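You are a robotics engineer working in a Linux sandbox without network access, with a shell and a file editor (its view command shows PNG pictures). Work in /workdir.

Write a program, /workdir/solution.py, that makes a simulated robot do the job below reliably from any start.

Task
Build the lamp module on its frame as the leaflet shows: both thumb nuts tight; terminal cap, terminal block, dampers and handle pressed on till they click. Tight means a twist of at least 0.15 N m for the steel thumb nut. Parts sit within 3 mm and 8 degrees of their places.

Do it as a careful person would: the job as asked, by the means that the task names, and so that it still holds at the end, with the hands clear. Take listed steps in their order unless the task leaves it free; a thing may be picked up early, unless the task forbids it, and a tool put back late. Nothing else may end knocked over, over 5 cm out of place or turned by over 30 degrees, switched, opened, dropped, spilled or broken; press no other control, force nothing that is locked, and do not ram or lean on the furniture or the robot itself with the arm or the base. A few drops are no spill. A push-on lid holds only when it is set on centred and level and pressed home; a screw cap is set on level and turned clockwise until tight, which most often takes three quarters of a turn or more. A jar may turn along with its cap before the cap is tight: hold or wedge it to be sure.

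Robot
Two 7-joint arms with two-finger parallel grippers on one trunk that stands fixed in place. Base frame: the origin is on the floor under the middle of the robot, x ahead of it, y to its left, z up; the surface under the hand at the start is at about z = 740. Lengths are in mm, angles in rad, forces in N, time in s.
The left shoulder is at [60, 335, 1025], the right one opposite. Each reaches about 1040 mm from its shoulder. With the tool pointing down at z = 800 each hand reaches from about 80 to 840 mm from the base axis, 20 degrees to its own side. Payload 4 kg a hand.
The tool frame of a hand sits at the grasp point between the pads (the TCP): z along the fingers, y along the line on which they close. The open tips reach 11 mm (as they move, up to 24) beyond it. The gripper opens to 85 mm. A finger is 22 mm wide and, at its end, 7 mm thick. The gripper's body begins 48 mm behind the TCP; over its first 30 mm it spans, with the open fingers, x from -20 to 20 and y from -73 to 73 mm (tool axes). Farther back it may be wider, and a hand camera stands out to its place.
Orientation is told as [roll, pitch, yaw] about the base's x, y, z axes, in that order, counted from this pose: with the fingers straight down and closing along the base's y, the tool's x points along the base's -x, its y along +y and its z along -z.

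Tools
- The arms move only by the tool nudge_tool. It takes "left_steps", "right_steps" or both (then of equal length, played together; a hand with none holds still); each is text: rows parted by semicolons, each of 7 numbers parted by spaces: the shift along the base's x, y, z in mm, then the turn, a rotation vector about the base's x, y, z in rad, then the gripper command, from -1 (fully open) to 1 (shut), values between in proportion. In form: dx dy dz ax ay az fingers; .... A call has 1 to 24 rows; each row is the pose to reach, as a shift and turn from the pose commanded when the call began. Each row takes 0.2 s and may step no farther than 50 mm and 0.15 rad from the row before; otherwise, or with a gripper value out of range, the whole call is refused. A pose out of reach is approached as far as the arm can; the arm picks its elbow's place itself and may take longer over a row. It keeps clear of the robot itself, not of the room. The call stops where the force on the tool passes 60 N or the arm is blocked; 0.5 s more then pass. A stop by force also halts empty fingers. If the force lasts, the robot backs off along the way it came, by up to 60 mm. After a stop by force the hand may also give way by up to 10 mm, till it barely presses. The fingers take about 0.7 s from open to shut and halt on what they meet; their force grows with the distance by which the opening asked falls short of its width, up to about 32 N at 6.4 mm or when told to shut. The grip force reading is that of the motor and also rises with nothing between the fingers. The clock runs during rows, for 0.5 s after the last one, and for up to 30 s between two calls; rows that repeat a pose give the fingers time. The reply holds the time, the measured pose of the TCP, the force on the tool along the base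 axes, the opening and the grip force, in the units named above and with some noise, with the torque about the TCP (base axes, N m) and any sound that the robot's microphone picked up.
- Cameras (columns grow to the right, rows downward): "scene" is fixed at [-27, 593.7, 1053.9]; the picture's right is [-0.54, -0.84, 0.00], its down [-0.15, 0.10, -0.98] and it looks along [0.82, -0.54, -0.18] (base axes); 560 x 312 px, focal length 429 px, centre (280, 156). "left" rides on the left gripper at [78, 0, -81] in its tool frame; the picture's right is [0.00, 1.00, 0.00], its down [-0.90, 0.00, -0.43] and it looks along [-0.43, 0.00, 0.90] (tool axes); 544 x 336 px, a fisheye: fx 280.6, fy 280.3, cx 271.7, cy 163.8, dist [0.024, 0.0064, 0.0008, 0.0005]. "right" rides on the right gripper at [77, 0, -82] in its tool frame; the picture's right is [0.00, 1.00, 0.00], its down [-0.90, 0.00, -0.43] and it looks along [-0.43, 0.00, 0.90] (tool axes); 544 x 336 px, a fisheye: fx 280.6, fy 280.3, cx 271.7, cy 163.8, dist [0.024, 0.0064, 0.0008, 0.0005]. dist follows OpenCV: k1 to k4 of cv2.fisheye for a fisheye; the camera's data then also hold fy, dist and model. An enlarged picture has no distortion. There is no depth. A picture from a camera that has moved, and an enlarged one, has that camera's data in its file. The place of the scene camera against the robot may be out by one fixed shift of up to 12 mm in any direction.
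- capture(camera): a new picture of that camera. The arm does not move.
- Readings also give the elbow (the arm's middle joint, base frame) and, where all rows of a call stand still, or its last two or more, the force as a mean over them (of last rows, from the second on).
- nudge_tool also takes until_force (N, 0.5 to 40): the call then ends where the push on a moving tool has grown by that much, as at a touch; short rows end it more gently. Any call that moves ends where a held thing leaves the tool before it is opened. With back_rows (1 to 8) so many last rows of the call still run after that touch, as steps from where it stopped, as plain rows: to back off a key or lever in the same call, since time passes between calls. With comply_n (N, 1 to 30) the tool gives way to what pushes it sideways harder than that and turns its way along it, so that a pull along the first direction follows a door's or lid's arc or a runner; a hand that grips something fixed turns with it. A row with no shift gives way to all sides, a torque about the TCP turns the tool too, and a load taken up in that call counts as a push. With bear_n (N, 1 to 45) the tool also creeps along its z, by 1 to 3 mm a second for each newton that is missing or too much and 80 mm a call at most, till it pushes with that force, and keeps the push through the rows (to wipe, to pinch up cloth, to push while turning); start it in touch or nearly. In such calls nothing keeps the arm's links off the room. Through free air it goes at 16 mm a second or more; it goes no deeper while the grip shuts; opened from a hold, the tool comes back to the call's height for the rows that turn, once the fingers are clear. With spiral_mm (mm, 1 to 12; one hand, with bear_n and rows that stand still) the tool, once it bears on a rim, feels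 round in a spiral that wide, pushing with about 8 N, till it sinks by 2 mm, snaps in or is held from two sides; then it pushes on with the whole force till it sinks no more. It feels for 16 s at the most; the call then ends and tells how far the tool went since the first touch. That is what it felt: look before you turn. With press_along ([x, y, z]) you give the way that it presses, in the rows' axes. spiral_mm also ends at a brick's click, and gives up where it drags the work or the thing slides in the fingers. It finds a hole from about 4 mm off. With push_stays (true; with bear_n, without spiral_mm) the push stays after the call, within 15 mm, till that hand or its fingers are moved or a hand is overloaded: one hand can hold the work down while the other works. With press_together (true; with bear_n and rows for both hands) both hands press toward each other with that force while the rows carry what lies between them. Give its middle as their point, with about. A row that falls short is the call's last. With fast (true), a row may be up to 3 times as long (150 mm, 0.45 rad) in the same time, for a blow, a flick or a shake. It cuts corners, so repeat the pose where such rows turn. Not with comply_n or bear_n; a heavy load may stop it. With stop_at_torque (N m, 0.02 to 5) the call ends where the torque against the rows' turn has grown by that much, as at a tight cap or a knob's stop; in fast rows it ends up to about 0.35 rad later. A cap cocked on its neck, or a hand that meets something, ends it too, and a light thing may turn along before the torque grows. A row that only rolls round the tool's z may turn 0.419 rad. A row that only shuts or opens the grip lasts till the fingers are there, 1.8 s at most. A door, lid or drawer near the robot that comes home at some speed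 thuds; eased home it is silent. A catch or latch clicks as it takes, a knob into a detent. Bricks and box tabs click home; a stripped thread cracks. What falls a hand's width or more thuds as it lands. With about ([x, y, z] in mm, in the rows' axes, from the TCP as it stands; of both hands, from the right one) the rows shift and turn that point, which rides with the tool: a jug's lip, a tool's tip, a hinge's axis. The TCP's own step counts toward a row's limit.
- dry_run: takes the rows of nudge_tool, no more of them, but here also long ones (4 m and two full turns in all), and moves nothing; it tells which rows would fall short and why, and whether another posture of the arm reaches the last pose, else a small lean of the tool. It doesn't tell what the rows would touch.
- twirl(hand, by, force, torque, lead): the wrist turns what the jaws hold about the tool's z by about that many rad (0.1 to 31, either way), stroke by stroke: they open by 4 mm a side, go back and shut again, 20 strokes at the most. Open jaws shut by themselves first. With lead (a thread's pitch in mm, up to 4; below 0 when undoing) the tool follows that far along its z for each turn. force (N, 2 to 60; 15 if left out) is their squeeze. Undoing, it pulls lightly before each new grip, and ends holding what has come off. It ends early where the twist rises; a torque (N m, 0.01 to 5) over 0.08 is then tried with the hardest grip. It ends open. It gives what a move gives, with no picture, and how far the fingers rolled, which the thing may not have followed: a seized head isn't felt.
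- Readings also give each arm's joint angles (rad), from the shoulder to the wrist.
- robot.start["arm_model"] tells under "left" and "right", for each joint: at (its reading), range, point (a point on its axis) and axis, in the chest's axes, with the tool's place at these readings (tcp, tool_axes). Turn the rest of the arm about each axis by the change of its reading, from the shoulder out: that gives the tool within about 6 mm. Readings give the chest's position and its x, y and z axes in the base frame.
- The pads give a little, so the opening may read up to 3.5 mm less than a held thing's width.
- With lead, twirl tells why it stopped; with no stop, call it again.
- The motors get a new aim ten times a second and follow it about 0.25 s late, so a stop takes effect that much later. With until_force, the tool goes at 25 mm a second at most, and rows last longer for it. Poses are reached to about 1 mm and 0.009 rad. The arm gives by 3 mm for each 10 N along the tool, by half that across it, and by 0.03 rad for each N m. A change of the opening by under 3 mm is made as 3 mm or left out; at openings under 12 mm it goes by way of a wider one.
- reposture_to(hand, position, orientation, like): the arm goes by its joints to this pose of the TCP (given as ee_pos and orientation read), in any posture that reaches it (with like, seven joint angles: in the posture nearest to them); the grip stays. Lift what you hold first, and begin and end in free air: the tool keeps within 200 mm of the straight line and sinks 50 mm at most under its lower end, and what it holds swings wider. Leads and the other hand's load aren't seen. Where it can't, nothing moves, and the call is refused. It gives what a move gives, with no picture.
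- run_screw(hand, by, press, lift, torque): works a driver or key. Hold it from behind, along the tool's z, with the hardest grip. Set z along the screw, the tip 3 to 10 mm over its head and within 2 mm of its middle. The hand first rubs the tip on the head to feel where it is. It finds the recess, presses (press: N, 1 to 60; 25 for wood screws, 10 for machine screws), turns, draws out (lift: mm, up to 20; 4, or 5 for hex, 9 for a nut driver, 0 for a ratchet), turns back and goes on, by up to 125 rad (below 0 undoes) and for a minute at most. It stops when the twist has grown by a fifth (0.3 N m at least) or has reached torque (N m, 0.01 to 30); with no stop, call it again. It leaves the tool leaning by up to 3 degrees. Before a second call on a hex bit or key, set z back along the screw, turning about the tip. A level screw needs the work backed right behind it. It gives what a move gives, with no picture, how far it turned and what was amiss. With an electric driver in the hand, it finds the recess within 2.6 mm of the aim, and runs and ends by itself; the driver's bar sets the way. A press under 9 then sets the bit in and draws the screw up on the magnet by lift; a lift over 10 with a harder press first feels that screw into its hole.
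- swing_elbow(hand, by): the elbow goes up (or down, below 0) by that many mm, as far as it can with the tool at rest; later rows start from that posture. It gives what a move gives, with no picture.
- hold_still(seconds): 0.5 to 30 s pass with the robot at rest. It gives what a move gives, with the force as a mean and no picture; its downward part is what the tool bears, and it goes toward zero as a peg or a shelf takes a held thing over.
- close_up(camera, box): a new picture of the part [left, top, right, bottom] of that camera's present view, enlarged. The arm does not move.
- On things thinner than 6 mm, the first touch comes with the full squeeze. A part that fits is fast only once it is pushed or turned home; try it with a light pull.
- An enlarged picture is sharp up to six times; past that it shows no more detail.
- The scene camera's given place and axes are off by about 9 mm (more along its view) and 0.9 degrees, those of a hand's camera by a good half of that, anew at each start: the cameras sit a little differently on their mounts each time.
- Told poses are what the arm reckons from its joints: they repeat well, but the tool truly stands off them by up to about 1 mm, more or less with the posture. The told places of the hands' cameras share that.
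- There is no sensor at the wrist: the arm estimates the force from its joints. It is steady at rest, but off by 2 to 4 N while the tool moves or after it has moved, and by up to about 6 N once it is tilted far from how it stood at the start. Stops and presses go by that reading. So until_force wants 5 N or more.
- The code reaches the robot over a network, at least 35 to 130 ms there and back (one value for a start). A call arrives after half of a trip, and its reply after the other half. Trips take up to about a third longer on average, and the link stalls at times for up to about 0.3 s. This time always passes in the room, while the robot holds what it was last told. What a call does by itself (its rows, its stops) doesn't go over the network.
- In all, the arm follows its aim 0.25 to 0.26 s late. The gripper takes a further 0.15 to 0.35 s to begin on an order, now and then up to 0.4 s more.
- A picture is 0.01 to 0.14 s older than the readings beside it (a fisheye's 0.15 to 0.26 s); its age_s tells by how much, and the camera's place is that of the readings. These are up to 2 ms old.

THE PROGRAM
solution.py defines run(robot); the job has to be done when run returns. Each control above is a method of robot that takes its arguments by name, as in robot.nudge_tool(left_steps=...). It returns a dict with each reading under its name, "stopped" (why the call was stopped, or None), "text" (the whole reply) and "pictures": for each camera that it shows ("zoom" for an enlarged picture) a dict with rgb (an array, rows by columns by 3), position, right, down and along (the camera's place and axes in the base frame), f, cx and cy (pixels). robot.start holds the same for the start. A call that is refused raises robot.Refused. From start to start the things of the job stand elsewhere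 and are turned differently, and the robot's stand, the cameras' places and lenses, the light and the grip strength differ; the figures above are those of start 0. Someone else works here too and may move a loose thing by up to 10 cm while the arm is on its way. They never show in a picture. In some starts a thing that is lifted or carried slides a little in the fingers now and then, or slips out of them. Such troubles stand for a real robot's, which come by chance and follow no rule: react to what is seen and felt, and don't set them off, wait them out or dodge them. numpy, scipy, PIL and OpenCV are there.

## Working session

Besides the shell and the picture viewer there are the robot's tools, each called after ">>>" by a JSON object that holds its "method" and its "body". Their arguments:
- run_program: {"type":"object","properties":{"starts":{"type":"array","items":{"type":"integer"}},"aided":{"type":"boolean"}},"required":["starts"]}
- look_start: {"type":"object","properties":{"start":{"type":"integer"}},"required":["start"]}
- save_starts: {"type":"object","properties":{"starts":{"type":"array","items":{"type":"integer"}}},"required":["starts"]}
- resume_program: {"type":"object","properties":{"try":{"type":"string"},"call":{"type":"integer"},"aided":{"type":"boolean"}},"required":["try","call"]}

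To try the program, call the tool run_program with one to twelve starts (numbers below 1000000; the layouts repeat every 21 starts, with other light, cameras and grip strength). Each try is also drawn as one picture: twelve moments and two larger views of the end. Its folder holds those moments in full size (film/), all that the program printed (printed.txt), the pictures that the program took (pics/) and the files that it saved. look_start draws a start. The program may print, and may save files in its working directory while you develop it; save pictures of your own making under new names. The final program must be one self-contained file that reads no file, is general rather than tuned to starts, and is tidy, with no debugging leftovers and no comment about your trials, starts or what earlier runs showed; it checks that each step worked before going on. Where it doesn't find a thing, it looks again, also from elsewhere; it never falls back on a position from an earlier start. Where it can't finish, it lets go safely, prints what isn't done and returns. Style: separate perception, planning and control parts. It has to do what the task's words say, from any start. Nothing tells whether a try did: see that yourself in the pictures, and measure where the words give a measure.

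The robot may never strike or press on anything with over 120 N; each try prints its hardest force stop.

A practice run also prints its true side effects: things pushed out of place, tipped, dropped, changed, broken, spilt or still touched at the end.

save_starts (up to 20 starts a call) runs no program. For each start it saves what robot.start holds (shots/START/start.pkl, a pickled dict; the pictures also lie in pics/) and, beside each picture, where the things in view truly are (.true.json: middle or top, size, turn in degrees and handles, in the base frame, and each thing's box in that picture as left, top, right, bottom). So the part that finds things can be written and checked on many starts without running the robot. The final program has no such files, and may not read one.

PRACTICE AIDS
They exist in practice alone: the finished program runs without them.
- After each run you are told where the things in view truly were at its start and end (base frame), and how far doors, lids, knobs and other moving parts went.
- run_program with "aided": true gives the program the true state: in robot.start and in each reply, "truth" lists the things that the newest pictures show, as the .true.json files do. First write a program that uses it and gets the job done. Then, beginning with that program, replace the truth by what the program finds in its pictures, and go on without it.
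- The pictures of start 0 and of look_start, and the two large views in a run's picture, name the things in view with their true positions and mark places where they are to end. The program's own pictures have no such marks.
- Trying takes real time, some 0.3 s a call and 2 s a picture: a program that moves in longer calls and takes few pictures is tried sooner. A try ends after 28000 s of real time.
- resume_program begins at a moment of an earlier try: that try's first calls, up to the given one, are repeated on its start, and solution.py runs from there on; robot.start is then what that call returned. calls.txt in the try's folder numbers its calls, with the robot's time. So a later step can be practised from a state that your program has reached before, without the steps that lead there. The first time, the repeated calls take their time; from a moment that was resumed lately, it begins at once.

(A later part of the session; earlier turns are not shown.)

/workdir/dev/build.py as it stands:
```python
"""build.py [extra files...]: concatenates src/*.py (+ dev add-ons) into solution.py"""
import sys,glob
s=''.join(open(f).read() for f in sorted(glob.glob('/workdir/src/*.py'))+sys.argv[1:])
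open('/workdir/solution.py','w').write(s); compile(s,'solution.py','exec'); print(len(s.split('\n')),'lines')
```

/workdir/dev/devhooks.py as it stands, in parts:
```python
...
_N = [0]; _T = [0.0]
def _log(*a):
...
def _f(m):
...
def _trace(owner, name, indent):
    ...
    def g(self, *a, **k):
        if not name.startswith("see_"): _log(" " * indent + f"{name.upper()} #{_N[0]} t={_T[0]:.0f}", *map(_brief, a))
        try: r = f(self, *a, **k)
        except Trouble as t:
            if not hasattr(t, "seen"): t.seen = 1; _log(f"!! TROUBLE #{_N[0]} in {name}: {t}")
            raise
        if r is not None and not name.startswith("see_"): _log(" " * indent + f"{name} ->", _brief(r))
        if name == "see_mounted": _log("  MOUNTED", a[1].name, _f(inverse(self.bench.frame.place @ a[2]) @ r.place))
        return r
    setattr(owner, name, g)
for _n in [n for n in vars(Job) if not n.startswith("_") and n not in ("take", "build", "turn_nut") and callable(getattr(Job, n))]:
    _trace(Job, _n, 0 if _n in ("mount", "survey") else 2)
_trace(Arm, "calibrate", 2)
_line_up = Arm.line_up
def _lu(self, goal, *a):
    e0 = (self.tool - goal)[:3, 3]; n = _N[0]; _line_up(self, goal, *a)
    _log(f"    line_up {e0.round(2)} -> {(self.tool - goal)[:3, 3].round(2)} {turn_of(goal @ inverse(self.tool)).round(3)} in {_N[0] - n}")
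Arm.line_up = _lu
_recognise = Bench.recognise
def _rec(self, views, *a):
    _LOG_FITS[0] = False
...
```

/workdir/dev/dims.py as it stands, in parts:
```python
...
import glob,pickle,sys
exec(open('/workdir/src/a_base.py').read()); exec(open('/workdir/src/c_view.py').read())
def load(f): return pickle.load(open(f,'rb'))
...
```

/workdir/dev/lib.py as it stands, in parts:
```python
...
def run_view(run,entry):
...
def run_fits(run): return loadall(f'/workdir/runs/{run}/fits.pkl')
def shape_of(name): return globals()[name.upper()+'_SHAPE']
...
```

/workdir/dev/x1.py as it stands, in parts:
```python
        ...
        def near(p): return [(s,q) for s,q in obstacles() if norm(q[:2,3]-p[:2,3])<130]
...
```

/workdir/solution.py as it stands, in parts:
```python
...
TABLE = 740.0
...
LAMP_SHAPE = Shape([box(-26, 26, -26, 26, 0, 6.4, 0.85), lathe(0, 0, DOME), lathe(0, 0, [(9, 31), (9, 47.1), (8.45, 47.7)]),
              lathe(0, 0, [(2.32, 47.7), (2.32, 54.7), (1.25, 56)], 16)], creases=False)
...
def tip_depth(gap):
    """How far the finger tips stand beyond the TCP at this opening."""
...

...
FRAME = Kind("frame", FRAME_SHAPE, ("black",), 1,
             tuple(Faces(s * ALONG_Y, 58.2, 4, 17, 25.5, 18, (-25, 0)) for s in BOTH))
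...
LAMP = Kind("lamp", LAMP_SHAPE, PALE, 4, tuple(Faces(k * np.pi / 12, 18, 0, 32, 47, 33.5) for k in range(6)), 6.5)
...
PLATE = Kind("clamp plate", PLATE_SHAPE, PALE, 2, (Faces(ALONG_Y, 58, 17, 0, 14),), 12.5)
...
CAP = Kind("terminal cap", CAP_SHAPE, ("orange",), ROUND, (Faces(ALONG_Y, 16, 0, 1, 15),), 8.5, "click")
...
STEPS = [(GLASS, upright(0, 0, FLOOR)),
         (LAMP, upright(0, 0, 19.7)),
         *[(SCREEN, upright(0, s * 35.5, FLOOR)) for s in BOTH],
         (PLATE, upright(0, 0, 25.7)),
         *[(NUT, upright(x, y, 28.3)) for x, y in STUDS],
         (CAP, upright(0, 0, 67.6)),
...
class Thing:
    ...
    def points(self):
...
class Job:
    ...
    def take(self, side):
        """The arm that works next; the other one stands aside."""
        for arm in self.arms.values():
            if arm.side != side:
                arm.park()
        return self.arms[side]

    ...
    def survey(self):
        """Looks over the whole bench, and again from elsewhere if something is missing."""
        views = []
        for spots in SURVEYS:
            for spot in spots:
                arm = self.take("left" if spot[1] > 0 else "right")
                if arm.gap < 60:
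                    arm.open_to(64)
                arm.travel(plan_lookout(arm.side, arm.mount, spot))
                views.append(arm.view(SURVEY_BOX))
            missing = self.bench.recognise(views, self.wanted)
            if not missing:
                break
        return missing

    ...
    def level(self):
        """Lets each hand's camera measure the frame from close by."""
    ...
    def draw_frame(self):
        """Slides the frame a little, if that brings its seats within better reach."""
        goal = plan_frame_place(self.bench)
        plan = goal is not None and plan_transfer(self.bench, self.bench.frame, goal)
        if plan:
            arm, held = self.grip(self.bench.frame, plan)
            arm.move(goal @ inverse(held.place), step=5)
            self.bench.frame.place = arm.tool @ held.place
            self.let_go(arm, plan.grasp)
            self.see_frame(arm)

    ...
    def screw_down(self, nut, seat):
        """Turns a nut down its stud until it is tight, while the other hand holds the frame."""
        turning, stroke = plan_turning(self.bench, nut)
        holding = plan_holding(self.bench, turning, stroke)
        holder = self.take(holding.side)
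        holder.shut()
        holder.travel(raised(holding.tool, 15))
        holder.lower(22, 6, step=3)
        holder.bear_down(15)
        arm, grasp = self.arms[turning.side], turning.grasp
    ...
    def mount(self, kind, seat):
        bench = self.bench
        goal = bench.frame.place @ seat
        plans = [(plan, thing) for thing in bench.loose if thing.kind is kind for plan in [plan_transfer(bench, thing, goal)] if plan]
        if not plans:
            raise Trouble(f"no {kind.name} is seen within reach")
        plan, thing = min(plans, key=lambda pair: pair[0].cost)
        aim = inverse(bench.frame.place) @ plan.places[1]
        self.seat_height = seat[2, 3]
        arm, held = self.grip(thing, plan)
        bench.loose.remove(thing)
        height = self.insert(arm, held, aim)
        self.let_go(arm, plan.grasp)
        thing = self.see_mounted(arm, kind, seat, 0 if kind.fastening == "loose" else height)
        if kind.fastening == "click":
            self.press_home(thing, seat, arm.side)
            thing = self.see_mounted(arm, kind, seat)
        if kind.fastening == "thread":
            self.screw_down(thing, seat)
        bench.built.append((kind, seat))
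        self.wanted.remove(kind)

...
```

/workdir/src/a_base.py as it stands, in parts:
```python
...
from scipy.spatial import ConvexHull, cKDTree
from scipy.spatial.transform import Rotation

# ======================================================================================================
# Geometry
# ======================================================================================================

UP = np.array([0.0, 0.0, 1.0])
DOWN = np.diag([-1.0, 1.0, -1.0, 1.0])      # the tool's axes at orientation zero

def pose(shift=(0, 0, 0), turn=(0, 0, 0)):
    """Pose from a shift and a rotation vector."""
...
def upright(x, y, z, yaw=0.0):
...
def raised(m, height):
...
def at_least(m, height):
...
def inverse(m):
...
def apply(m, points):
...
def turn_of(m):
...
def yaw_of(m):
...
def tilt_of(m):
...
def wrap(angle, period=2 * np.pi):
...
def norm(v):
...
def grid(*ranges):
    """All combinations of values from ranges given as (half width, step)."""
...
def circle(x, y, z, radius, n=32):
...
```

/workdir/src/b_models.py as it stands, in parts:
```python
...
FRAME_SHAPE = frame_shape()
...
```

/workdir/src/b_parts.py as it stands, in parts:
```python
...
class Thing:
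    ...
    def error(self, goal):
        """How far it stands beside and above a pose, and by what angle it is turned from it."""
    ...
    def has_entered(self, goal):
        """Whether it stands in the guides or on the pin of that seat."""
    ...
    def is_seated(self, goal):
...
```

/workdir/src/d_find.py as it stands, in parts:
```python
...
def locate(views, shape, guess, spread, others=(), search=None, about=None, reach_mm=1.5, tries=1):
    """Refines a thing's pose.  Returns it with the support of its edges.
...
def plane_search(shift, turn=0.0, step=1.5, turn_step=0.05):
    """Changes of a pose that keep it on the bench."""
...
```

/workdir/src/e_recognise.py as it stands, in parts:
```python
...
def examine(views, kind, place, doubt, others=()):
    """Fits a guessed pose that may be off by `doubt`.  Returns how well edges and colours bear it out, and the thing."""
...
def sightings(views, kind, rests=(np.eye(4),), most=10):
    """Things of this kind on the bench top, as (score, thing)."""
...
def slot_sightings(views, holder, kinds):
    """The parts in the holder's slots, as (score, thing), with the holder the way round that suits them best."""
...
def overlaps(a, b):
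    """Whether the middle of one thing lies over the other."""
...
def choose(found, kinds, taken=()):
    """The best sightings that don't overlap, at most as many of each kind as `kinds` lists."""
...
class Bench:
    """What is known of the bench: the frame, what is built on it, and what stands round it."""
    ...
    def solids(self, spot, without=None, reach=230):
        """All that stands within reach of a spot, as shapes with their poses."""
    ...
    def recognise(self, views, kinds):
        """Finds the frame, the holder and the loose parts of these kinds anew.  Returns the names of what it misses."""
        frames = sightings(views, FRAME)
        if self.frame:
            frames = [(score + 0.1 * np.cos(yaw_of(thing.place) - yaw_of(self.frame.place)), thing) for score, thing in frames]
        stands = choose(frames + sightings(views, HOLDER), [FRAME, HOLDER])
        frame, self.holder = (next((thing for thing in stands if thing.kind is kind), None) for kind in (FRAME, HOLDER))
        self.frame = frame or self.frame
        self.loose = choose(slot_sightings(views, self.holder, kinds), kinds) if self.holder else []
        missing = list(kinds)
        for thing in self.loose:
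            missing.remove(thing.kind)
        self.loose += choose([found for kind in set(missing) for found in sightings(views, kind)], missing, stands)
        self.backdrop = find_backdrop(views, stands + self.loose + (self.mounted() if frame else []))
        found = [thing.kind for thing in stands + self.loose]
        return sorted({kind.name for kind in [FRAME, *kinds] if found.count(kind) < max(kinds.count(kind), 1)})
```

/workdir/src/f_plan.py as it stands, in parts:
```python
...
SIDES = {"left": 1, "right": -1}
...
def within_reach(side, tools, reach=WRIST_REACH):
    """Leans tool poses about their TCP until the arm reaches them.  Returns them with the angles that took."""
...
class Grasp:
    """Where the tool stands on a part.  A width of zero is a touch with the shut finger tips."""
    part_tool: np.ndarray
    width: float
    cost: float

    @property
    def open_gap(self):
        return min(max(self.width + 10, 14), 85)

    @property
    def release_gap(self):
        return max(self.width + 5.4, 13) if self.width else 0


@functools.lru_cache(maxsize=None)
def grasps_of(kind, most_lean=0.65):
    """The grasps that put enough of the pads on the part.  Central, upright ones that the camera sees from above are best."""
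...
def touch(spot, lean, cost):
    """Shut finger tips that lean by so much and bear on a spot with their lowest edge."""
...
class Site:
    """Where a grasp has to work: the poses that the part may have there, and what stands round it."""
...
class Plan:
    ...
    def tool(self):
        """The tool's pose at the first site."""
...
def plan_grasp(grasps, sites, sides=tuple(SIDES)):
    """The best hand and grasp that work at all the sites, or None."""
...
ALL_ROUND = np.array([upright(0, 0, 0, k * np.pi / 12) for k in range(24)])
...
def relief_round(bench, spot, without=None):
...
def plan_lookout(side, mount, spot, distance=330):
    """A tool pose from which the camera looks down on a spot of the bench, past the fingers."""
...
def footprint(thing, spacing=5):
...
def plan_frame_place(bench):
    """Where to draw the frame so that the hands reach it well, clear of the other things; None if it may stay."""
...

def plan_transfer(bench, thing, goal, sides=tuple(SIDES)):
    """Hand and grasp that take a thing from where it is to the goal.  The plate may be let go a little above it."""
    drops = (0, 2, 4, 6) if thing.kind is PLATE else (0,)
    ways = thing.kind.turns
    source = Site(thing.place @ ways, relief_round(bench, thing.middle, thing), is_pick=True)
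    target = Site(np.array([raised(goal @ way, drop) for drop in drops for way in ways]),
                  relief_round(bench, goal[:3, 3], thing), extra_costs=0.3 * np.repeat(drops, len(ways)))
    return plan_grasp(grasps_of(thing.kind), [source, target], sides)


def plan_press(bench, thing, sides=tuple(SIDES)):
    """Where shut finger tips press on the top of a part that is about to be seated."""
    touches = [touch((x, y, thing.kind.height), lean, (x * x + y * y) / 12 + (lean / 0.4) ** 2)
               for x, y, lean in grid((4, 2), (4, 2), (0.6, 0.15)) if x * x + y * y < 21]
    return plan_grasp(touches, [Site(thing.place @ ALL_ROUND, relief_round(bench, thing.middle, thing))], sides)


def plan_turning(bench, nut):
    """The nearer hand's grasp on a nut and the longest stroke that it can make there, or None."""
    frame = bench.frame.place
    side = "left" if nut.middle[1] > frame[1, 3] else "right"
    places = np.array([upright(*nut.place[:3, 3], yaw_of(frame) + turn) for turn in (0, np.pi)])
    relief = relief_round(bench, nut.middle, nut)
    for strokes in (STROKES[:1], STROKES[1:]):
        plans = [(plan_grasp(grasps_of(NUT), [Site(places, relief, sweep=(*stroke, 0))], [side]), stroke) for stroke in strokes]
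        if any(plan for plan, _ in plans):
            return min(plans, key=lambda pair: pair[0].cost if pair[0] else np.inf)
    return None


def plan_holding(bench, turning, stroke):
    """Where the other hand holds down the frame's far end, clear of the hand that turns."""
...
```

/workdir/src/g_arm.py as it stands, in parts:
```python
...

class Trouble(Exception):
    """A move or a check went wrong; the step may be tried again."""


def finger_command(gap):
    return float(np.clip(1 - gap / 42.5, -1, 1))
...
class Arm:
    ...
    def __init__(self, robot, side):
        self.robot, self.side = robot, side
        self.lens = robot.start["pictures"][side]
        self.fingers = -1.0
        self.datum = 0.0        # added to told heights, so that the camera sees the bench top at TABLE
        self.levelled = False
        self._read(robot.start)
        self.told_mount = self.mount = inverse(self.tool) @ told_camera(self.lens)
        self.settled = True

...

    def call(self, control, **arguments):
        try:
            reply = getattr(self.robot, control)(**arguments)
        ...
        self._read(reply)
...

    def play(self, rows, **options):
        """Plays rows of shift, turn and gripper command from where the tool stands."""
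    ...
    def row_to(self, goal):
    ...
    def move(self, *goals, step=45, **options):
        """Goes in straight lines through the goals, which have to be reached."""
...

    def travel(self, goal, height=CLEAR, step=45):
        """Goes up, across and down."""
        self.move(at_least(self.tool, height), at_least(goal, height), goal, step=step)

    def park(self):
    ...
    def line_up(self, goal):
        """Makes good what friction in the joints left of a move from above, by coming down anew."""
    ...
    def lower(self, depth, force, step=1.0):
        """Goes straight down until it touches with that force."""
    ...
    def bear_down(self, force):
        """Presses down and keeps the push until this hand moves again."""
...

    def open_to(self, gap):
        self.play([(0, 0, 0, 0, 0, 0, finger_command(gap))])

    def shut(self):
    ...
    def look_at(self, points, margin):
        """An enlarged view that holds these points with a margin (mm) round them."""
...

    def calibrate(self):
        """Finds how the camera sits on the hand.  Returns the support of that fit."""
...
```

```bash
cd /workdir && export OMP_NUM_THREADS=1 && cat > dev/g8.py <<'EOF'
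exec(open('/workdir/dev/lib.py').read())
rng=np.random.default_rng(0)
for run in sys.argv[1:]:
    fits=[f for f in run_fits(run) if f['shape']=='frame'][::4][:9]
    out=[]
    for f in fits:
        v=run_view(run,f['views'][0]); others=[(shape_of(n),p) for n,p in f['others']]
        r=[]
        for d in (0,12,30):
            a=rng.uniform(0,6.3); g=pose((d*np.cos(a),d*np.sin(a),0))@f['place']; t0=time.time()
            p,s=locate([v],FRAME_SHAPE,g,[5,5,.3,.003,.003,.05],others,search=plane_search(4.5,.04,1.0,.01),tries=3)
            r.append('%.2f/%.0f'%(s,norm(p[:2,3]-f['place'][:2,3])))
        out.append(' '.join(r))
    print(run,' | '.join(out),'%.1fs'%(time.time()-t0))
EOF
python3 dev/g8.py 015_start0 & python3 dev/g8.py 015_start15; wait
```

```text
015_start0 0.64/0 0.38/6 0.14/25 | 0.63/0 0.32/6 0.14/28 | 0.62/0 0.36/7 0.14/26 | 0.65/0 0.34/6 0.19/27 | 0.63/0 0.32/8 0.34/27 | 0.58/0 0.26/5 0.15/25 | 0.67/0 0.17/14 0.12/27 | 0.63/0 0.43/6 0.20/27 | 0.57/0 0.27/5 0.16/26 0.3s
015_start15 0.64/0 0.33/9 0.18/28 | 0.64/0 0.39/6 0.12/35 | 0.68/0 0.38/7 0.25/27 | 0.66/0 0.40/6 0.20/26 | 0.62/1 0.31/7 0.27/25 | 0.68/0 0.39/6 0.22/29 | 0.65/0 0.25/10 0.11/27 | 0.61/0 0.35/6 0.21/24 | 0.62/0 0.36/5 0.19/26 0.3s
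```

```bash
cd /workdir && python3 - <<'EOF'
import re
# --- Trouble moves to the base
s=open('src/a_base.py').read()
s=s.replace('''from scipy.spatial.transform import Rotation

# ====''','''from scipy.spatial.transform import Rotation


class Trouble(Exception):
    """A move or a check went wrong; the step may be tried again."""


# ====''',1)
open('src/a_base.py','w').write(s)

s=open('src/g_arm.py').read()
s=s.replace('''class Trouble(Exception):
    """A move or a check went wrong; the step may be tried again."""


''','')
s=s.replace('''        self.fingers = -1.0
''','''        self.fingers = -1.0
        self.load = None        # the part that it holds, with its pose in the tool's axes
''')
s=s.replace('''    def call(self, control''','''    @property
    def held(self):
        """The load as it stands in the room."""
        return Thing(self.load.kind, self.tool @ self.load.place)

    def holds(self, width):
        return abs(self.gap + 1 - width) < 3.5

    def call(self, control''')
s=s.replace('''    def travel(self, goal''','''    def lift(self, height):
        """Goes straight up, slowly at first, also from a touch."""
        rises = np.unique(np.minimum([4, 8, 12, 16, 24, *range(40, 400, 25)], height))
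        stopped = self.play([(0, 0, rise, 0, 0, 0, self.fingers) for rise in (*rises, height)])["stopped"]
        if stopped:
            raise Trouble(f"the {self.side} hand was stopped: {stopped}")

    def travel(self, goal''')
open('src/g_arm.py','w').write(s)

s=open('src/e_recognise.py').read()
old=s[s.index("        self.loose = choose(slot_sightings(views, self.holder, kinds), kinds) if self.holder else []"):s.index("        self.backdrop = find_backdrop")]
new='''        inserted = [examine(views, thing.kind, thing.place, 3, [other.solid for other in [self.frame, *self.mounted()]])
                    for thing in self.loose if overlaps(thing, self.frame)]
        self.loose = choose(inserted + (slot_sightings(views, self.holder, kinds) if self.holder else []), kinds)
        missing = list(kinds)
        for thing in self.loose:
            missing.remove(thing.kind)
        self.loose += choose([found for kind in set(missing) for found in sightings(views, kind)], missing, stands)
'''
s=s.replace(old,new)
open('src/e_recognise.py','w').write(s)
EOF
cat > src/e_survey_measure.py <<'EOF'


# ======================================================================================================
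# Perception: measuring from close by with the camera of an arm
# ======================================================================================================

class Eyes:
    """Takes enlarged pictures and corrects the poses in the bench's record by them."""

    def __init__(self, bench):
        self.bench = bench

    def _in_the_way(self, arm, thing):
        return self.bench.solids(thing.middle, thing, 130) + ([arm.held.solid] if arm.load and arm.load.kind is not FRAME else [])

    def see_frame(self, arm):
        """Measures where the frame stands, and the first time with each arm, how high the bench top seems."""
        frame = self.bench.frame
        view = arm.look_at(frame.points, 5)
        guess = upright(*frame.place[:2, 3], TABLE, yaw_of(frame.place))
        for search in (plane_search(4.5, 0.04, 1.0, 0.01), plane_search(18, 0.2, 1.5, 0.02)):
            place, support = locate([view], FRAME_SHAPE, guess, [8, 8, 0.3 if arm.levelled else 2, 0.003, 0.003, 0.1],
                                    self._in_the_way(arm, frame), search, tries=3)
            if support > 0.48:
                break
        else:
            raise Trouble("the frame is not where it was")
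        if not arm.levelled:
            arm.level(TABLE - place[2, 3])
            place[2, 3] = TABLE
        frame.place = place

    def see_thing(self, arm, thing, spread, search=None, margin=8):
        """Measures the pose of a part that is expected within `spread` of its recorded one."""
        view = arm.look_at(thing.points, margin)
        spread = np.array(spread) * [1, 1, 1, 1, 1, 1e-3 if thing.kind.is_round and tilt_of(thing.place) < 0.2 else 1]
        place, support = locate([view], thing.kind.shape, thing.place, spread, self._in_the_way(arm, thing), search, tries=3)
        if support < 0.42:
            raise Trouble(f"the {thing.kind.name} is not where it was")
        thing.place = place

    def see_before_grip(self, arm, thing):
        if thing.kind is FRAME:
            return self.see_frame(arm)
        turn = 0 if thing.kind.is_round and tilt_of(thing.place) < 0.2 else 0.05
        return self.see_thing(arm, thing, [3, 3, 0.3, 0.003, 0.003, 0.06], plane_search(3, turn))

    def see_gripped(self, arm, thing):
        """The closing fingers have centred the thing between them."""
        if thing.kind is FRAME:
            return self.see_frame(arm)
        aside = (inverse(arm.tool) @ thing.place)[1, 3]
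        thing.place = pose(-aside * arm.tool[:3, 1]) @ thing.place
        return self.see_thing(arm, thing, [1.5, 1.5, 0.2, 0.02, 0.02, 0.05], margin=4)

    def see_load(self, arm):
        """Checks how the part lies between the fingers, in which it may have slid."""
        load = arm.load
        view = arm.look_at(arm.held.points, 8)
        guess, pads = view.tool @ load.place, view.tool @ pose((0, 0, tip_depth(arm.gap) - 5))
        x, z, pitch = grid((9, 1.5), (9, 1.5), (0.3, 0.06)).T
        slides = np.column_stack([x, 0 * x, z, 0 * x, pitch, 0 * x])
        stayed = locate([view], load.kind.shape, guess, [0.5, 0.4, 0.15, 0.01, 0.015, 0.01], about=pads)
        slid = locate([view], load.kind.shape, guess, [5, 0.4, 5, 0.01, 0.2, 0.01], search=slides, about=pads, tries=3)
        place, support = slid if slid[1] > stayed[1] + 0.06 else stayed
        if support < 0.4:
            raise Trouble(f"the {load.kind.name} is not seen in the hand")
        load.place = inverse(view.tool) @ place

    def see_seat(self, arm, seat):
        """Where the seat of the part in the hand is now.  The cap's goes by the lamp, which has some play on the frame."""
        self.see_frame(arm)
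        goal = self.bench.frame.place @ seat
        if arm.load.kind is not CAP:
            return goal
        mounted = self.bench.mounted()
        lamp = next(thing for thing in mounted if thing.kind is LAMP)
        view = arm.look_at(apply(lamp.place, circle(0, 0, 40, 14)), 8)
        others = [thing.solid for thing in [*mounted, arm.held] if thing is not lamp]
        return locate([view], LAMP_SHAPE, lamp.place, [1, 1, 0.3, 0.005, 0.005, 1e-4], others)[0] @ inverse(lamp.place) @ goal

    def see_in_seat(self, arm, thing, seat, play=0.5):
        """Measures a part that was let go in its seat.  Returns the seat's pose."""
        height = thing.place[2, 3] - (self.bench.frame.place @ seat)[2, 3]
        self.see_frame(arm)
        goal = self.bench.frame.place @ seat
        thing.place = raised(goal, height)
        rises = np.outer(np.arange(-1, thing.kind.entry + 1) - height, [0, 0, 1, 0, 0, 0])
        self.see_thing(arm, thing, [play, play, 3, play / 25, play / 25, 0.02], rises, margin=6)
        return goal
EOF
python3 - <<'EOF'
s=open('/workdir/src/g_arm.py').read()
s=s.replace('''    def calibrate(self):''','''    def level(self, rise):
        self.datum, self.tool, self.levelled = self.datum + rise, raised(self.tool, rise), True

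    def calibrate(self):''')
open('/workdir/src/g_arm.py','w').write(s)

s=open('/workdir/src/f_plan.py').read()
s=s.replace('''def plan_press(bench''','''def plan_setting_in(bench, side, load, grasp, goal):
    """Which way round, and how far above its seat, a part is let go that lies so in the hand; None if that grasp won't do."""
    return plan_grasp([Grasp(inverse(load.place), grasp.width, 0.0)], [seat_site(bench, load.kind, goal)], [side])


def free_spots(bench, near, without=None, count=3):
    """Spots on the bench top with room for a hand round them, the handiest first."""
    spots = grid((120, 15), (330, 15)) + (640, 40)
    others = cKDTree(np.vstack([footprint(thing) for thing in bench.things() if thing is not without]))
    room = others.query(spots)[0]
    frame_outline = footprint(bench.frame).astype(np.float32)
    on_frame = np.array([cv2.pointPolygonTest(frame_outline, tuple(spot), False) >= 0 for spot in spots])
    costs = np.linalg.norm(spots - near[:2], axis=1) + 8 * np.maximum(85 - room, 0) + np.maximum(spots[:, 0] - 620, 0) + 1e4 * on_frame
    return spots[np.argsort(costs)[:count]]


def plan_putting_down(bench, side, load, grasp, near):
    """Where a part that lies so in the hand can be stood on the bench top, or None."""
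    for spot in free_spots(bench, near):
        site = Site(upright(*spot, TABLE) @ ALL_ROUND, relief_round(bench, spot))
        plan = plan_grasp([Grasp(inverse(load.place), grasp.width, 0.0)], [site], [side])
        if plan:
            return plan
    return None


def plan_press(bench''')
old=s[s.index("def plan_transfer("):s.index("def plan_setting_in(")]
new='''def seat_site(bench, kind, goal, without=None):
    """The ways in which a part may be let go in its seat; the plate also a little above it."""
    drops = (0, 2, 4, 6) if kind is PLATE else (0,)
    return Site(np.array([raised(goal @ way, drop) for drop in drops for way in kind.turns]),
                relief_round(bench, goal[:3, 3], without), extra_costs=0.3 * np.repeat(drops, kind.ways))


def pick_site(bench, thing):
    return Site(thing.place @ thing.kind.turns, relief_round(bench, thing.middle, thing), is_pick=True)


def plan_transfer(bench, thing, goal):
    """Hand and grasp that take a thing from where it is to the goal, or None."""
    return plan_grasp(grasps_of(thing.kind), [pick_site(bench, thing), seat_site(bench, thing.kind, goal, thing)])


'''
s=s.replace(old,new)
open('/workdir/src/f_plan.py','w').write(s)
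EOF
cat > src/h_job.py <<'EOF'


# ======================================================================================================
# Control: the job
# ======================================================================================================

SURVEYS = [[(x, y) for y, row in ((-210, 1), (50, 1), (300, -1)) for x in (570, 690, 810)[::row]],
           [(x, y) for y, row in ((-340, 1), (-90, -1), (170, 1), (430, -1)) for x in (540, 650, 760, 870)[::row]]]
SURVEY_BOX = (122, 0, 422, 175)
ASIDES = [(0, 0), (0, 0), (0, 0.7), (0, -0.7), (0.7, 0), (-0.7, 0)]     # tried in turn where a part lands on its guides
PITCH = 0.8             # of the studs
TIGHT = 0.3             # N m: the twist asked for, with room for what the reading may be off
ATTEMPTS = 6


class Job:
    def __init__(self, robot):
        self.arms = {side: Arm(robot, side) for side in SIDES}
        self.bench = Bench()
        self.eyes = Eyes(self.bench)
        self.steps = list(STEPS)        # those still to do
        self.grasp = None               # by which the part in hand is held
        self.surveyed = False
        self.frame_drawn = False

    def take(self, side):
        """The arm that works next; the other one stands aside."""
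        for arm in self.arms.values():
            if arm.side != side:
                arm.park()
        return self.arms[side]

    # ---- getting ready

    def calibrate(self):
        """Finds how each camera sits on its hand, against another background if need be."""
        for arm in self.arms.values():
            arm.park()
            for _ in range(3):
                if arm.calibrate() > 0.7:
                    break
                arm.move(pose(arm.tool[:3, 3], (0, 0, -0.5 * SIDES[arm.side])) @ pose(-arm.tool[:3, 3]) @ arm.tool)

    def survey(self):
        """Looks over the whole bench, and again from elsewhere if something is missing."""
        views = []
        for spots in SURVEYS:
            for spot in spots:
                arm = self.take("left" if spot[1] > 0 else "right")
                if arm.gap < 60:
                    arm.open_to(64)
                arm.travel(plan_lookout(arm.side, arm.mount, spot))
                views.append(arm.view(SURVEY_BOX))
            if not self.bench.recognise(views, [kind for kind, _ in self.steps]):
                break
        if not self.bench.frame:
            raise Trouble("the frame is not found")
        for side in ("right", "left"):
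            if side == "left" or not self.arms[side].levelled:
                arm = self.take(side)
                arm.travel(plan_lookout(side, arm.mount, self.bench.frame.place[:2, 3], 230))
                self.eyes.see_frame(arm)
        self.surveyed = True

    def draw_frame(self):
        """Slides the frame a little, if that brings its seats within better reach."""
        frame, goal = self.bench.frame, plan_frame_place(self.bench)
        plan = goal is not None and plan_transfer(self.bench, frame, goal)
        if plan:
            arm = self.grip(frame, plan)
            self.frame_drawn = True
            arm.move(goal @ inverse(arm.load.place), step=5)
            self.let_go(arm)
            self.eyes.see_frame(arm)
        self.frame_drawn = True

    # ---- handling a part

    def grip(self, thing, plan):
        """Takes hold of a thing.  Returns the arm."""
        arm, self.grasp = self.take(plan.side), plan.grasp
        thing.place = plan.places[0]
        arm.open_to(self.grasp.open_gap)
        arm.travel(raised(plan.tool, 40))
        self.eyes.see_before_grip(arm, thing)
        goal = within_reach(arm.side, thing.place @ self.grasp.part_tool)[0][0]
        arm.move(raised(goal, 28))
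        arm.move(goal, step=5, until_force=10)
        arm.shut()
        if not arm.holds(self.grasp.width):
            raise Trouble(f"the fingers did not close on the {thing.kind.name}")
        self.eyes.see_gripped(arm, thing)
        arm.load = Thing(thing.kind, inverse(arm.tool) @ thing.place)
        if thing in self.bench.loose:
            self.bench.loose.remove(thing)
        return arm

    def let_go(self, arm):
        """Opens the fingers and takes the hand away.  Returns the thing that it held."""
        thing, arm.load = arm.held, None
        if thing.kind is FRAME:
            self.bench.frame.place = thing.place
        else:
            self.bench.loose.append(thing)
        arm.open_to(self.grasp.release_gap)
        arm.lift(44)
        return thing

    def check_load(self, arm):
        if not arm.holds(self.grasp.width):
            raise Trouble(f"the {arm.load.kind.name} has slipped from the fingers")
        self.eyes.see_load(arm)

    def carry(self, arm, place):
        """Brings the part in hand over that place, above all that stands on the bench."""
        arm.lift(14)
        height = arm.tool[2, 3] + TABLE + 100 - arm.held.points[:, 2].min()
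        arm.travel(at_least(place @ inverse(arm.load.place), height), height, step=25)
        self.check_load(arm)

    def put_down(self, arm):
        """Stands the part in hand on a free spot of the bench top."""
        plan = plan_putting_down(self.bench, arm.side, arm.load, self.grasp, arm.tool[:3, 3])
        if not plan:
            raise Trouble(f"no way is found to put down the {arm.load.kind.name}")
        self.carry(arm, plan.places[0])
        arm.move(raised(plan.places[0] @ inverse(arm.load.place), 12), step=15)
        arm.lower(18, 6)
        self.let_go(arm)

    def insert(self, arm, seat, aim):
        """Lowers the part in hand to `aim`, which is in or just above its seat (both in the frame's axes)."""
        kind, frame = arm.load.kind, self.bench.frame
        self.carry(arm, frame.place @ pose((*kind.sidestep, 0)) @ aim)
        self.eyes.see_frame(arm)
        if norm(arm.load.place[:3, 3] - inverse(self.grasp.part_tool)[:3, 3]) > 3:
            plan = plan_setting_in(self.bench, arm.side, arm.load, self.grasp, frame.place @ seat)
            if not plan:
                raise Trouble(f"the {kind.name} lies awkwardly in the hand")
            aim = inverse(frame.place) @ plan.places[0]
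        drop = aim[2, 3] - seat[2, 3]
        seat, hover = raised(aim, -drop), max(kind.entry, drop) + 3
        beside = raised(frame.place @ pose((*kind.sidestep, 0)) @ seat @ inverse(arm.load.place), hover)
        arm.travel(raised(beside, 22), arm.tool[2, 3], step=25)
        arm.move(beside, raised(frame.place @ seat @ inverse(arm.load.place), hover), step=5, until_force=10)
        for aside in ASIDES:
            self.check_load(arm)
            goal = self.eyes.see_seat(arm, seat)
            arm.line_up(raised(goal @ pose((*aside, 0)) @ inverse(arm.load.place), hover))
            arm.lower(hover - drop if drop > 1 else hover + 6, 8)
            if arm.held.has_entered(goal):
                return
            arm.move(raised(goal @ inverse(arm.load.place), hover + 4), raised(goal @ inverse(arm.load.place), hover), step=4)
        raise Trouble(f"the {kind.name} does not go into its seat")

    def bring(self, kind, seat):
        """Fetches the handiest part of this kind and lets it go in its seat.  Returns the arm and the part."""
        goal = self.bench.frame.place @ seat
        things = [thing for thing in self.bench.loose if thing.kind is kind]
        things = [thing for thing in things if overlaps(thing, self.bench.frame)] or things
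        if not things:
            raise Trouble(f"no {kind.name} is seen")
        plans = [(plan, thing) for thing in things for plan in [plan_transfer(self.bench, thing, goal)] if plan]
        if not plans:
            raise Trouble(f"no way is found to fetch the {kind.name}")
        plan, thing = min(plans, key=lambda pair: pair[0].cost)
        aim = inverse(self.bench.frame.place) @ plan.places[1]
        arm = self.grip(thing, plan)
        self.insert(arm, seat, aim)
        return arm, self.let_go(arm)

    # ---- fastening

    def press_home(self, arm, thing, seat):
        """Presses on a part with shut finger tips, harder each time, until it clicks.  Returns the arm that did it."""
        goal = self.bench.frame.place @ seat
        plan = plan_press(self.bench, thing, goal, [arm.side]) or plan_press(self.bench, thing, goal)
        if not plan:
            raise Trouble(f"no way is found to press on the {thing.kind.name}")
        height = thing.place[2, 3] - goal[2, 3]
        over = plan.tool[2, 3] + 50 if plan.side == arm.side else Arm.CLEAR
        arm = self.take(plan.side)
        arm.shut()
        arm.travel(raised(plan.tool, height + 15), over)
        arm.move(raised(plan.tool, height + 3), step=4, until_force=10)
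        arm.line_up(raised(plan.tool, height + 3))
        for force in (15, 28, 40):
            if "click" in arm.lower(arm.tool[2, 3] - plan.tool[2, 3] + 0.3 * force + 3, force)["text"]:
                break
        arm.lift(44)
        arm.open_to(40)
        return arm

    def screw_down(self, nut, seat):
        """Turns a nut down its stud until it is tight, while the other hand holds the frame.  Returns the arm that did it."""
        turning, stroke = plan_turning(self.bench, nut)
        holding = turning and plan_holding(self.bench, turning, stroke)
        if not holding:
            raise Trouble("no way is found to turn the thumb nut")
        holder = self.take(holding.side)
        holder.shut()
        holder.travel(raised(holding.tool, 15))
        holder.lower(22, 6, step=3)
        holder.bear_down(15)
        arm, grasp, heading = self.arms[turning.side], turning.grasp, yaw_of(turning.places[0])
        arm.open_to(grasp.release_gap)
        arm.travel(raised(turning.tool, 40))
        stops = 0
        for number in range(30):
            goal = self.eyes.see_in_seat(arm, nut, seat, play=0.15)
            axis, height = upright(*nut.place[:3, 3], heading), nut.place[2, 3] - goal[2, 3]
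            if number == 0:
                arm.move(raised(axis @ grasp.part_tool, 20))
                arm.move(axis @ grasp.part_tool, step=5, until_force=10)
            free_strokes = min(int((height - 0.4) / PITCH * 2 * np.pi / (stroke[0] - stroke[1])), 8)
            for _ in range(free_strokes):
                arm.stroke(axis, grasp, stroke)
            if free_strokes < 1:
                stops += arm.stroke(axis, grasp, stroke, TIGHT)
            if stops == 3:
                break
        arm.move(axis @ grasp.part_tool)
        arm.lift(44)
        arm.park()
        holder.lift(55)
        holder.open_to(40)
        if stops < 3:
            raise Trouble("the thumb nut does not come tight")
        return holder

    # ---- the steps

    def mount(self, kind, seat):
        """One step of the leaflet, from wherever an earlier attempt left it."""
        goal = self.bench.frame.place @ seat
        thing = next((thing for thing in self.bench.loose if thing.kind is kind and thing.has_entered(goal)), None)
        if thing and (kind.fastening != "loose" or thing.is_seated(goal)):
            arm = self.arms["left"]
        else:
            arm, thing = self.bring(kind, seat)
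        if not thing.has_entered(self.eyes.see_in_seat(arm, thing, seat)):
            raise Trouble(f"the {kind.name} has not stayed in its seat")
        if kind.fastening != "loose":
            arm = self.press_home(arm, thing, seat) if kind.fastening == "click" else self.screw_down(thing, seat)
            thing.place = self.bench.frame.place @ seat
        if kind.fastening == "click":
            self.eyes.see_in_seat(arm, thing, seat)
        if not thing.is_seated(self.bench.frame.place @ seat):
            raise Trouble(f"the {kind.name} is not down in its seat")
        self.bench.loose.remove(thing)
        self.bench.built.append((kind, seat))

    def clear_hands(self):
        """After trouble: puts down what is held, and takes both hands up from the work."""
        for arm in sorted(self.arms.values(), key=lambda arm: arm.gap < 2):
            if arm.load and arm.load.kind is not FRAME and arm.holds(self.grasp.width):
                self.put_down(arm)
            arm.load = None
            if arm.tool[2, 3] < Arm.CLEAR - 5:
                if arm.fingers > 0.99 and arm.gap > 2:
                    arm.open_to(min(arm.gap + 7, 85))
                arm.lift(Arm.CLEAR - arm.tool[2, 3])

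    def build(self):
        """Works through the steps.  After any trouble it looks anew and tries the step again."""
        self.calibrate()
        failures = 0
        while self.steps and failures < ATTEMPTS:
            try:
                if not self.surveyed:
                    self.clear_hands()
                    self.survey()
                if not self.frame_drawn:
                    self.draw_frame()
                self.mount(*self.steps[0])
                self.steps, failures = self.steps[1:], 0
            except Trouble as trouble:
                print(f"{self.steps[0][0].name}: {trouble}")
                self.surveyed, failures = False, failures + 1

    def finish(self):
        self.clear_hands()
        for arm in self.arms.values():
            arm.park()


def run(robot):
    job = Job(robot)
    job.build()
    job.finish()
    print("Not done: " + ", ".join(kind.name for kind, _ in job.steps) if job.steps else "The lamp module is built.")
EOF
python3 - <<'EOF'
s=open('/workdir/src/f_plan.py').read()
s=s.replace('''def plan_press(bench, thing, sides=tuple(SIDES)):
    """Where shut finger tips press on the top of a part that is about to be seated."""''','''def plan_press(bench, thing, goal, sides=tuple(SIDES)):
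    """Where shut finger tips press on the top of a part, once that is down in its seat."""''')
s=s.replace("[Site(thing.place @ ALL_ROUND, relief_round(bench, thing.middle, thing))], sides)","[Site(upright(*thing.place[:2, 3], goal[2, 3]) @ ALL_ROUND, relief_round(bench, thing.middle, thing))], sides)")
s=s.replace('''and the longest stroke that it can make there, or None."""''','''(or None) and the longest stroke that it can make there."""''')
s=s.replace('''pair[0].cost if pair[0] else np.inf)
    return None
''','''pair[0].cost if pair[0] else np.inf)
    return None, None
''')
open('/workdir/src/f_plan.py','w').write(s)
s=open('/workdir/src/g_arm.py').read()
s=s.replace('''    def open_to(self, gap):''','''    def stroke(self, axis, grasp, angles, torque=None):
        """One stroke at a nut: back with open fingers, shut, clockwise, open.  Tells whether that torque stopped it."""
        def rows(first, last, step, fingers):
            between = np.linspace(first, last, int(np.ceil(abs(last - first) / step)) + 1)[1:]
            return [(*self.row_to(axis @ upright(0, 0, 0, angle) @ grasp.part_tool)[:6], fingers) for angle in between]

        opened = finger_command(grasp.release_gap)
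        back = rows(wrap(yaw_of(self.tool @ DOWN) - yaw_of(axis @ grasp.part_tool @ DOWN)), angles[0], 0.145, opened)
        back.append((*back[-1][:6], 1.0))
        if torque is None:
            turn = rows(*angles, 0.145, 1.0)
            self.play(back + turn + [(*turn[-1][:6], opened)])
            return False
        self.play(back)
        stopped = self.play(rows(*angles, 0.07, 1.0), stop_at_torque=torque)["stopped"]
        self.call("hold_still", seconds=0.5)
        self.open_to(grasp.release_gap)
        return bool(stopped)

    def open_to(self, gap):''')
open('/workdir/src/g_arm.py','w').write(s)

s=open('/workdir/dev/devhooks.py').read()
s=s.replace('''        if name == "see_mounted": _log("  MOUNTED", a[1].name, _f(inverse(self.bench.frame.place @ a[2]) @ r.place))''',
'''        if name == "see_in_seat": _log(f"  IN_SEAT #{_N[0]}", a[1].kind.name, _f(inverse(r) @ a[1].place))
        if name == "see_load": _log(f"    load #{_N[0]}", _f(a[0].load.place))
        if name == "grip": _log(f"    load #{_N[0]}", _f(r.load.place))''')
s=s.replace('''not in ("take", "build", "turn_nut")''','''not in ("take", "build", "check_load", "let_go", "carry")''')
s=s.replace('''_trace(Arm, "calibrate", 2)''','''_trace(Arm, "calibrate", 2)
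for _n in ("see_in_seat", "see_load"): _trace(Eyes, _n, 2)
_entered = Thing.has_entered
def _he(self, goal):
    r = _entered(self, goal)
    if self.error(goal)[0] < 8: _log("    entered?", r, np.round(self.error(goal), 2))
    return r
Thing.has_entered = _he''')
s=s.replace('''if r is not None and not name.startswith("see_")''','''if r is not None and not isinstance(r, Arm) and name != "bring" and not name.startswith("see_")''')
open('/workdir/dev/devhooks.py','w').write(s)
EOF
mv src/e_survey_measure.py src/e_xmeasure.py; ls src; python3 dev/build.py dev/devhooks.py && python3 -c "import solution" && python3 -m pyflakes solution.py 2>&1 | head
```

```text
a_base.py
b_models.py
b_parts.py
c_view.py
d_find.py
e_recognise.py
e_xmeasure.py
f_plan.py
g_arm.py
h_job.py
1833 lines
python3.13: No module named pyflakes
```

```bash
cd /workdir && python3 - <<'EOF'
def sub(f,*pairs):
    s=open(f).read()
    for a,b in pairs:
        assert s.count(a)==1,(f,a,s.count(a))
        s=s.replace(a,b)
    open(f,'w').write(s)
sub('src/e_xmeasure.py',('''    def see_gripped(self, arm, thing):
        """The closing fingers have centred the thing between them."""''','''    def see_gripped(self, arm, thing, part_tool):
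        """Measures a thing that the closing fingers have centred and squared between them."""'''),
('''        aside = (inverse(arm.tool) @ thing.place)[1, 3]
        thing.place = pose(-aside * arm.tool[:3, 1]) @ thing.place
''','''        pads = pose((0, 0, tip_depth(arm.gap) - 5))
        off = inverse(arm.tool @ pads) @ thing.place @ part_tool @ pads
        thing.place = arm.tool @ pads @ pose(off[:3, 3] * (1, 0, 1), turn_of(off) * (0, 1, 0)) @ inverse(part_tool @ pads)
'''))
sub('src/g_arm.py',('''    def travel(self, goal, height=CLEAR, step=45):
        """Goes up, across and down."""
        self.move(at_least(self.tool, height), at_least(goal, height), goal, step=step)
''','''    def travel(self, goal, height=CLEAR, step=45, gap=None):
        """Goes up, sets the fingers to that gap, goes across and down."""
        if gap is not None and abs(gap - self.gap) > 0.5:
            self.move(at_least(self.tool, height), step=step)
            self.open_to(gap)
        self.move(at_least(self.tool, height), at_least(goal, height), goal, step=step)
'''))
sub('src/h_job.py',('''                if arm.gap < 60:
                    arm.open_to(64)
                arm.travel(plan_lookout(arm.side, arm.mount, spot))
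''','''                arm.travel(plan_lookout(arm.side, arm.mount, spot), gap=max(arm.gap, 63))
'''),
('''        arm.open_to(self.grasp.open_gap)
        arm.travel(raised(plan.tool, 40))
''','''        arm.travel(raised(plan.tool, 40), gap=self.grasp.open_gap)
'''),
('self.eyes.see_gripped(arm, thing)','self.eyes.see_gripped(arm, thing, self.grasp.part_tool)'),
('''        if norm(arm.load.place[:3, 3] - inverse(self.grasp.part_tool)[:3, 3]) > 3:
''','''        if np.abs(apply(self.grasp.part_tool, arm.load.points) - kind.shape.points).max() > 3:
'''),
('''        over = plan.tool[2, 3] + 50 if plan.side == arm.side else Arm.CLEAR
        arm = self.take(plan.side)
        arm.shut()
        arm.travel(raised(plan.tool, height + 15), over)
''','''        arm = self.take(plan.side)
        arm.travel(raised(plan.tool, height + 15), gap=0)
'''),
('''        arm.lift(44)
        arm.open_to(40)
''','''        arm.lift(50)
'''),
('''        holder.shut()
        holder.travel(raised(holding.tool, 15))
''','''        holder.travel(raised(holding.tool, 15), gap=0)
'''),
('''        arm.open_to(grasp.release_gap)
        arm.travel(raised(turning.tool, 40))
''','''        arm.travel(raised(turning.tool, 40), gap=grasp.release_gap)
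'''),
('''holds the frame.  Returns the arm that did it."""''','''holds the frame."""'''),
('''        holder.open_to(40)
''',''),
('''        return holder
''',''),
('''        if kind.fastening != "loose":
            arm = self.press_home(arm, thing, seat) if kind.fastening == "click" else self.screw_down(thing, seat)
            thing.place = self.bench.frame.place @ seat
        if kind.fastening == "click":
            self.eyes.see_in_seat(arm, thing, seat)
''','''        if kind.fastening == "click":
            self.eyes.see_in_seat(self.press_home(arm, thing, seat), thing, seat)
        if kind.fastening == "thread":
            self.screw_down(thing, seat)
'''),
('''            if arm.load and arm.load.kind is not FRAME and arm.holds(self.grasp.width):
                self.put_down(arm)
''','''            if arm.load and arm.load.kind is not FRAME:
                arm.shut()
                if arm.holds(self.grasp.width):
                    self.put_down(arm)
'''))
sub('dev/devhooks.py',("if name == \"see_load\": _log(f\"    load #{_N[0]}\", _f(a[0].load.place))","if name == \"see_load\": _log(f\"    load #{_N[0]}\", _f(a[0].load.place))"))
EOF
cat > dev/sub.py <<'EOF'
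def sub(f,*pairs):
    s=open('/workdir/'+f).read()
    for a,b in pairs:
        assert s.count(a)==1,(f,a,s.count(a))
        s=s.replace(a,b)
    open('/workdir/'+f,'w').write(s)
EOF
python3 dev/build.py dev/devhooks.py && python3 -c "import solution"
```

```text
1828 lines
```

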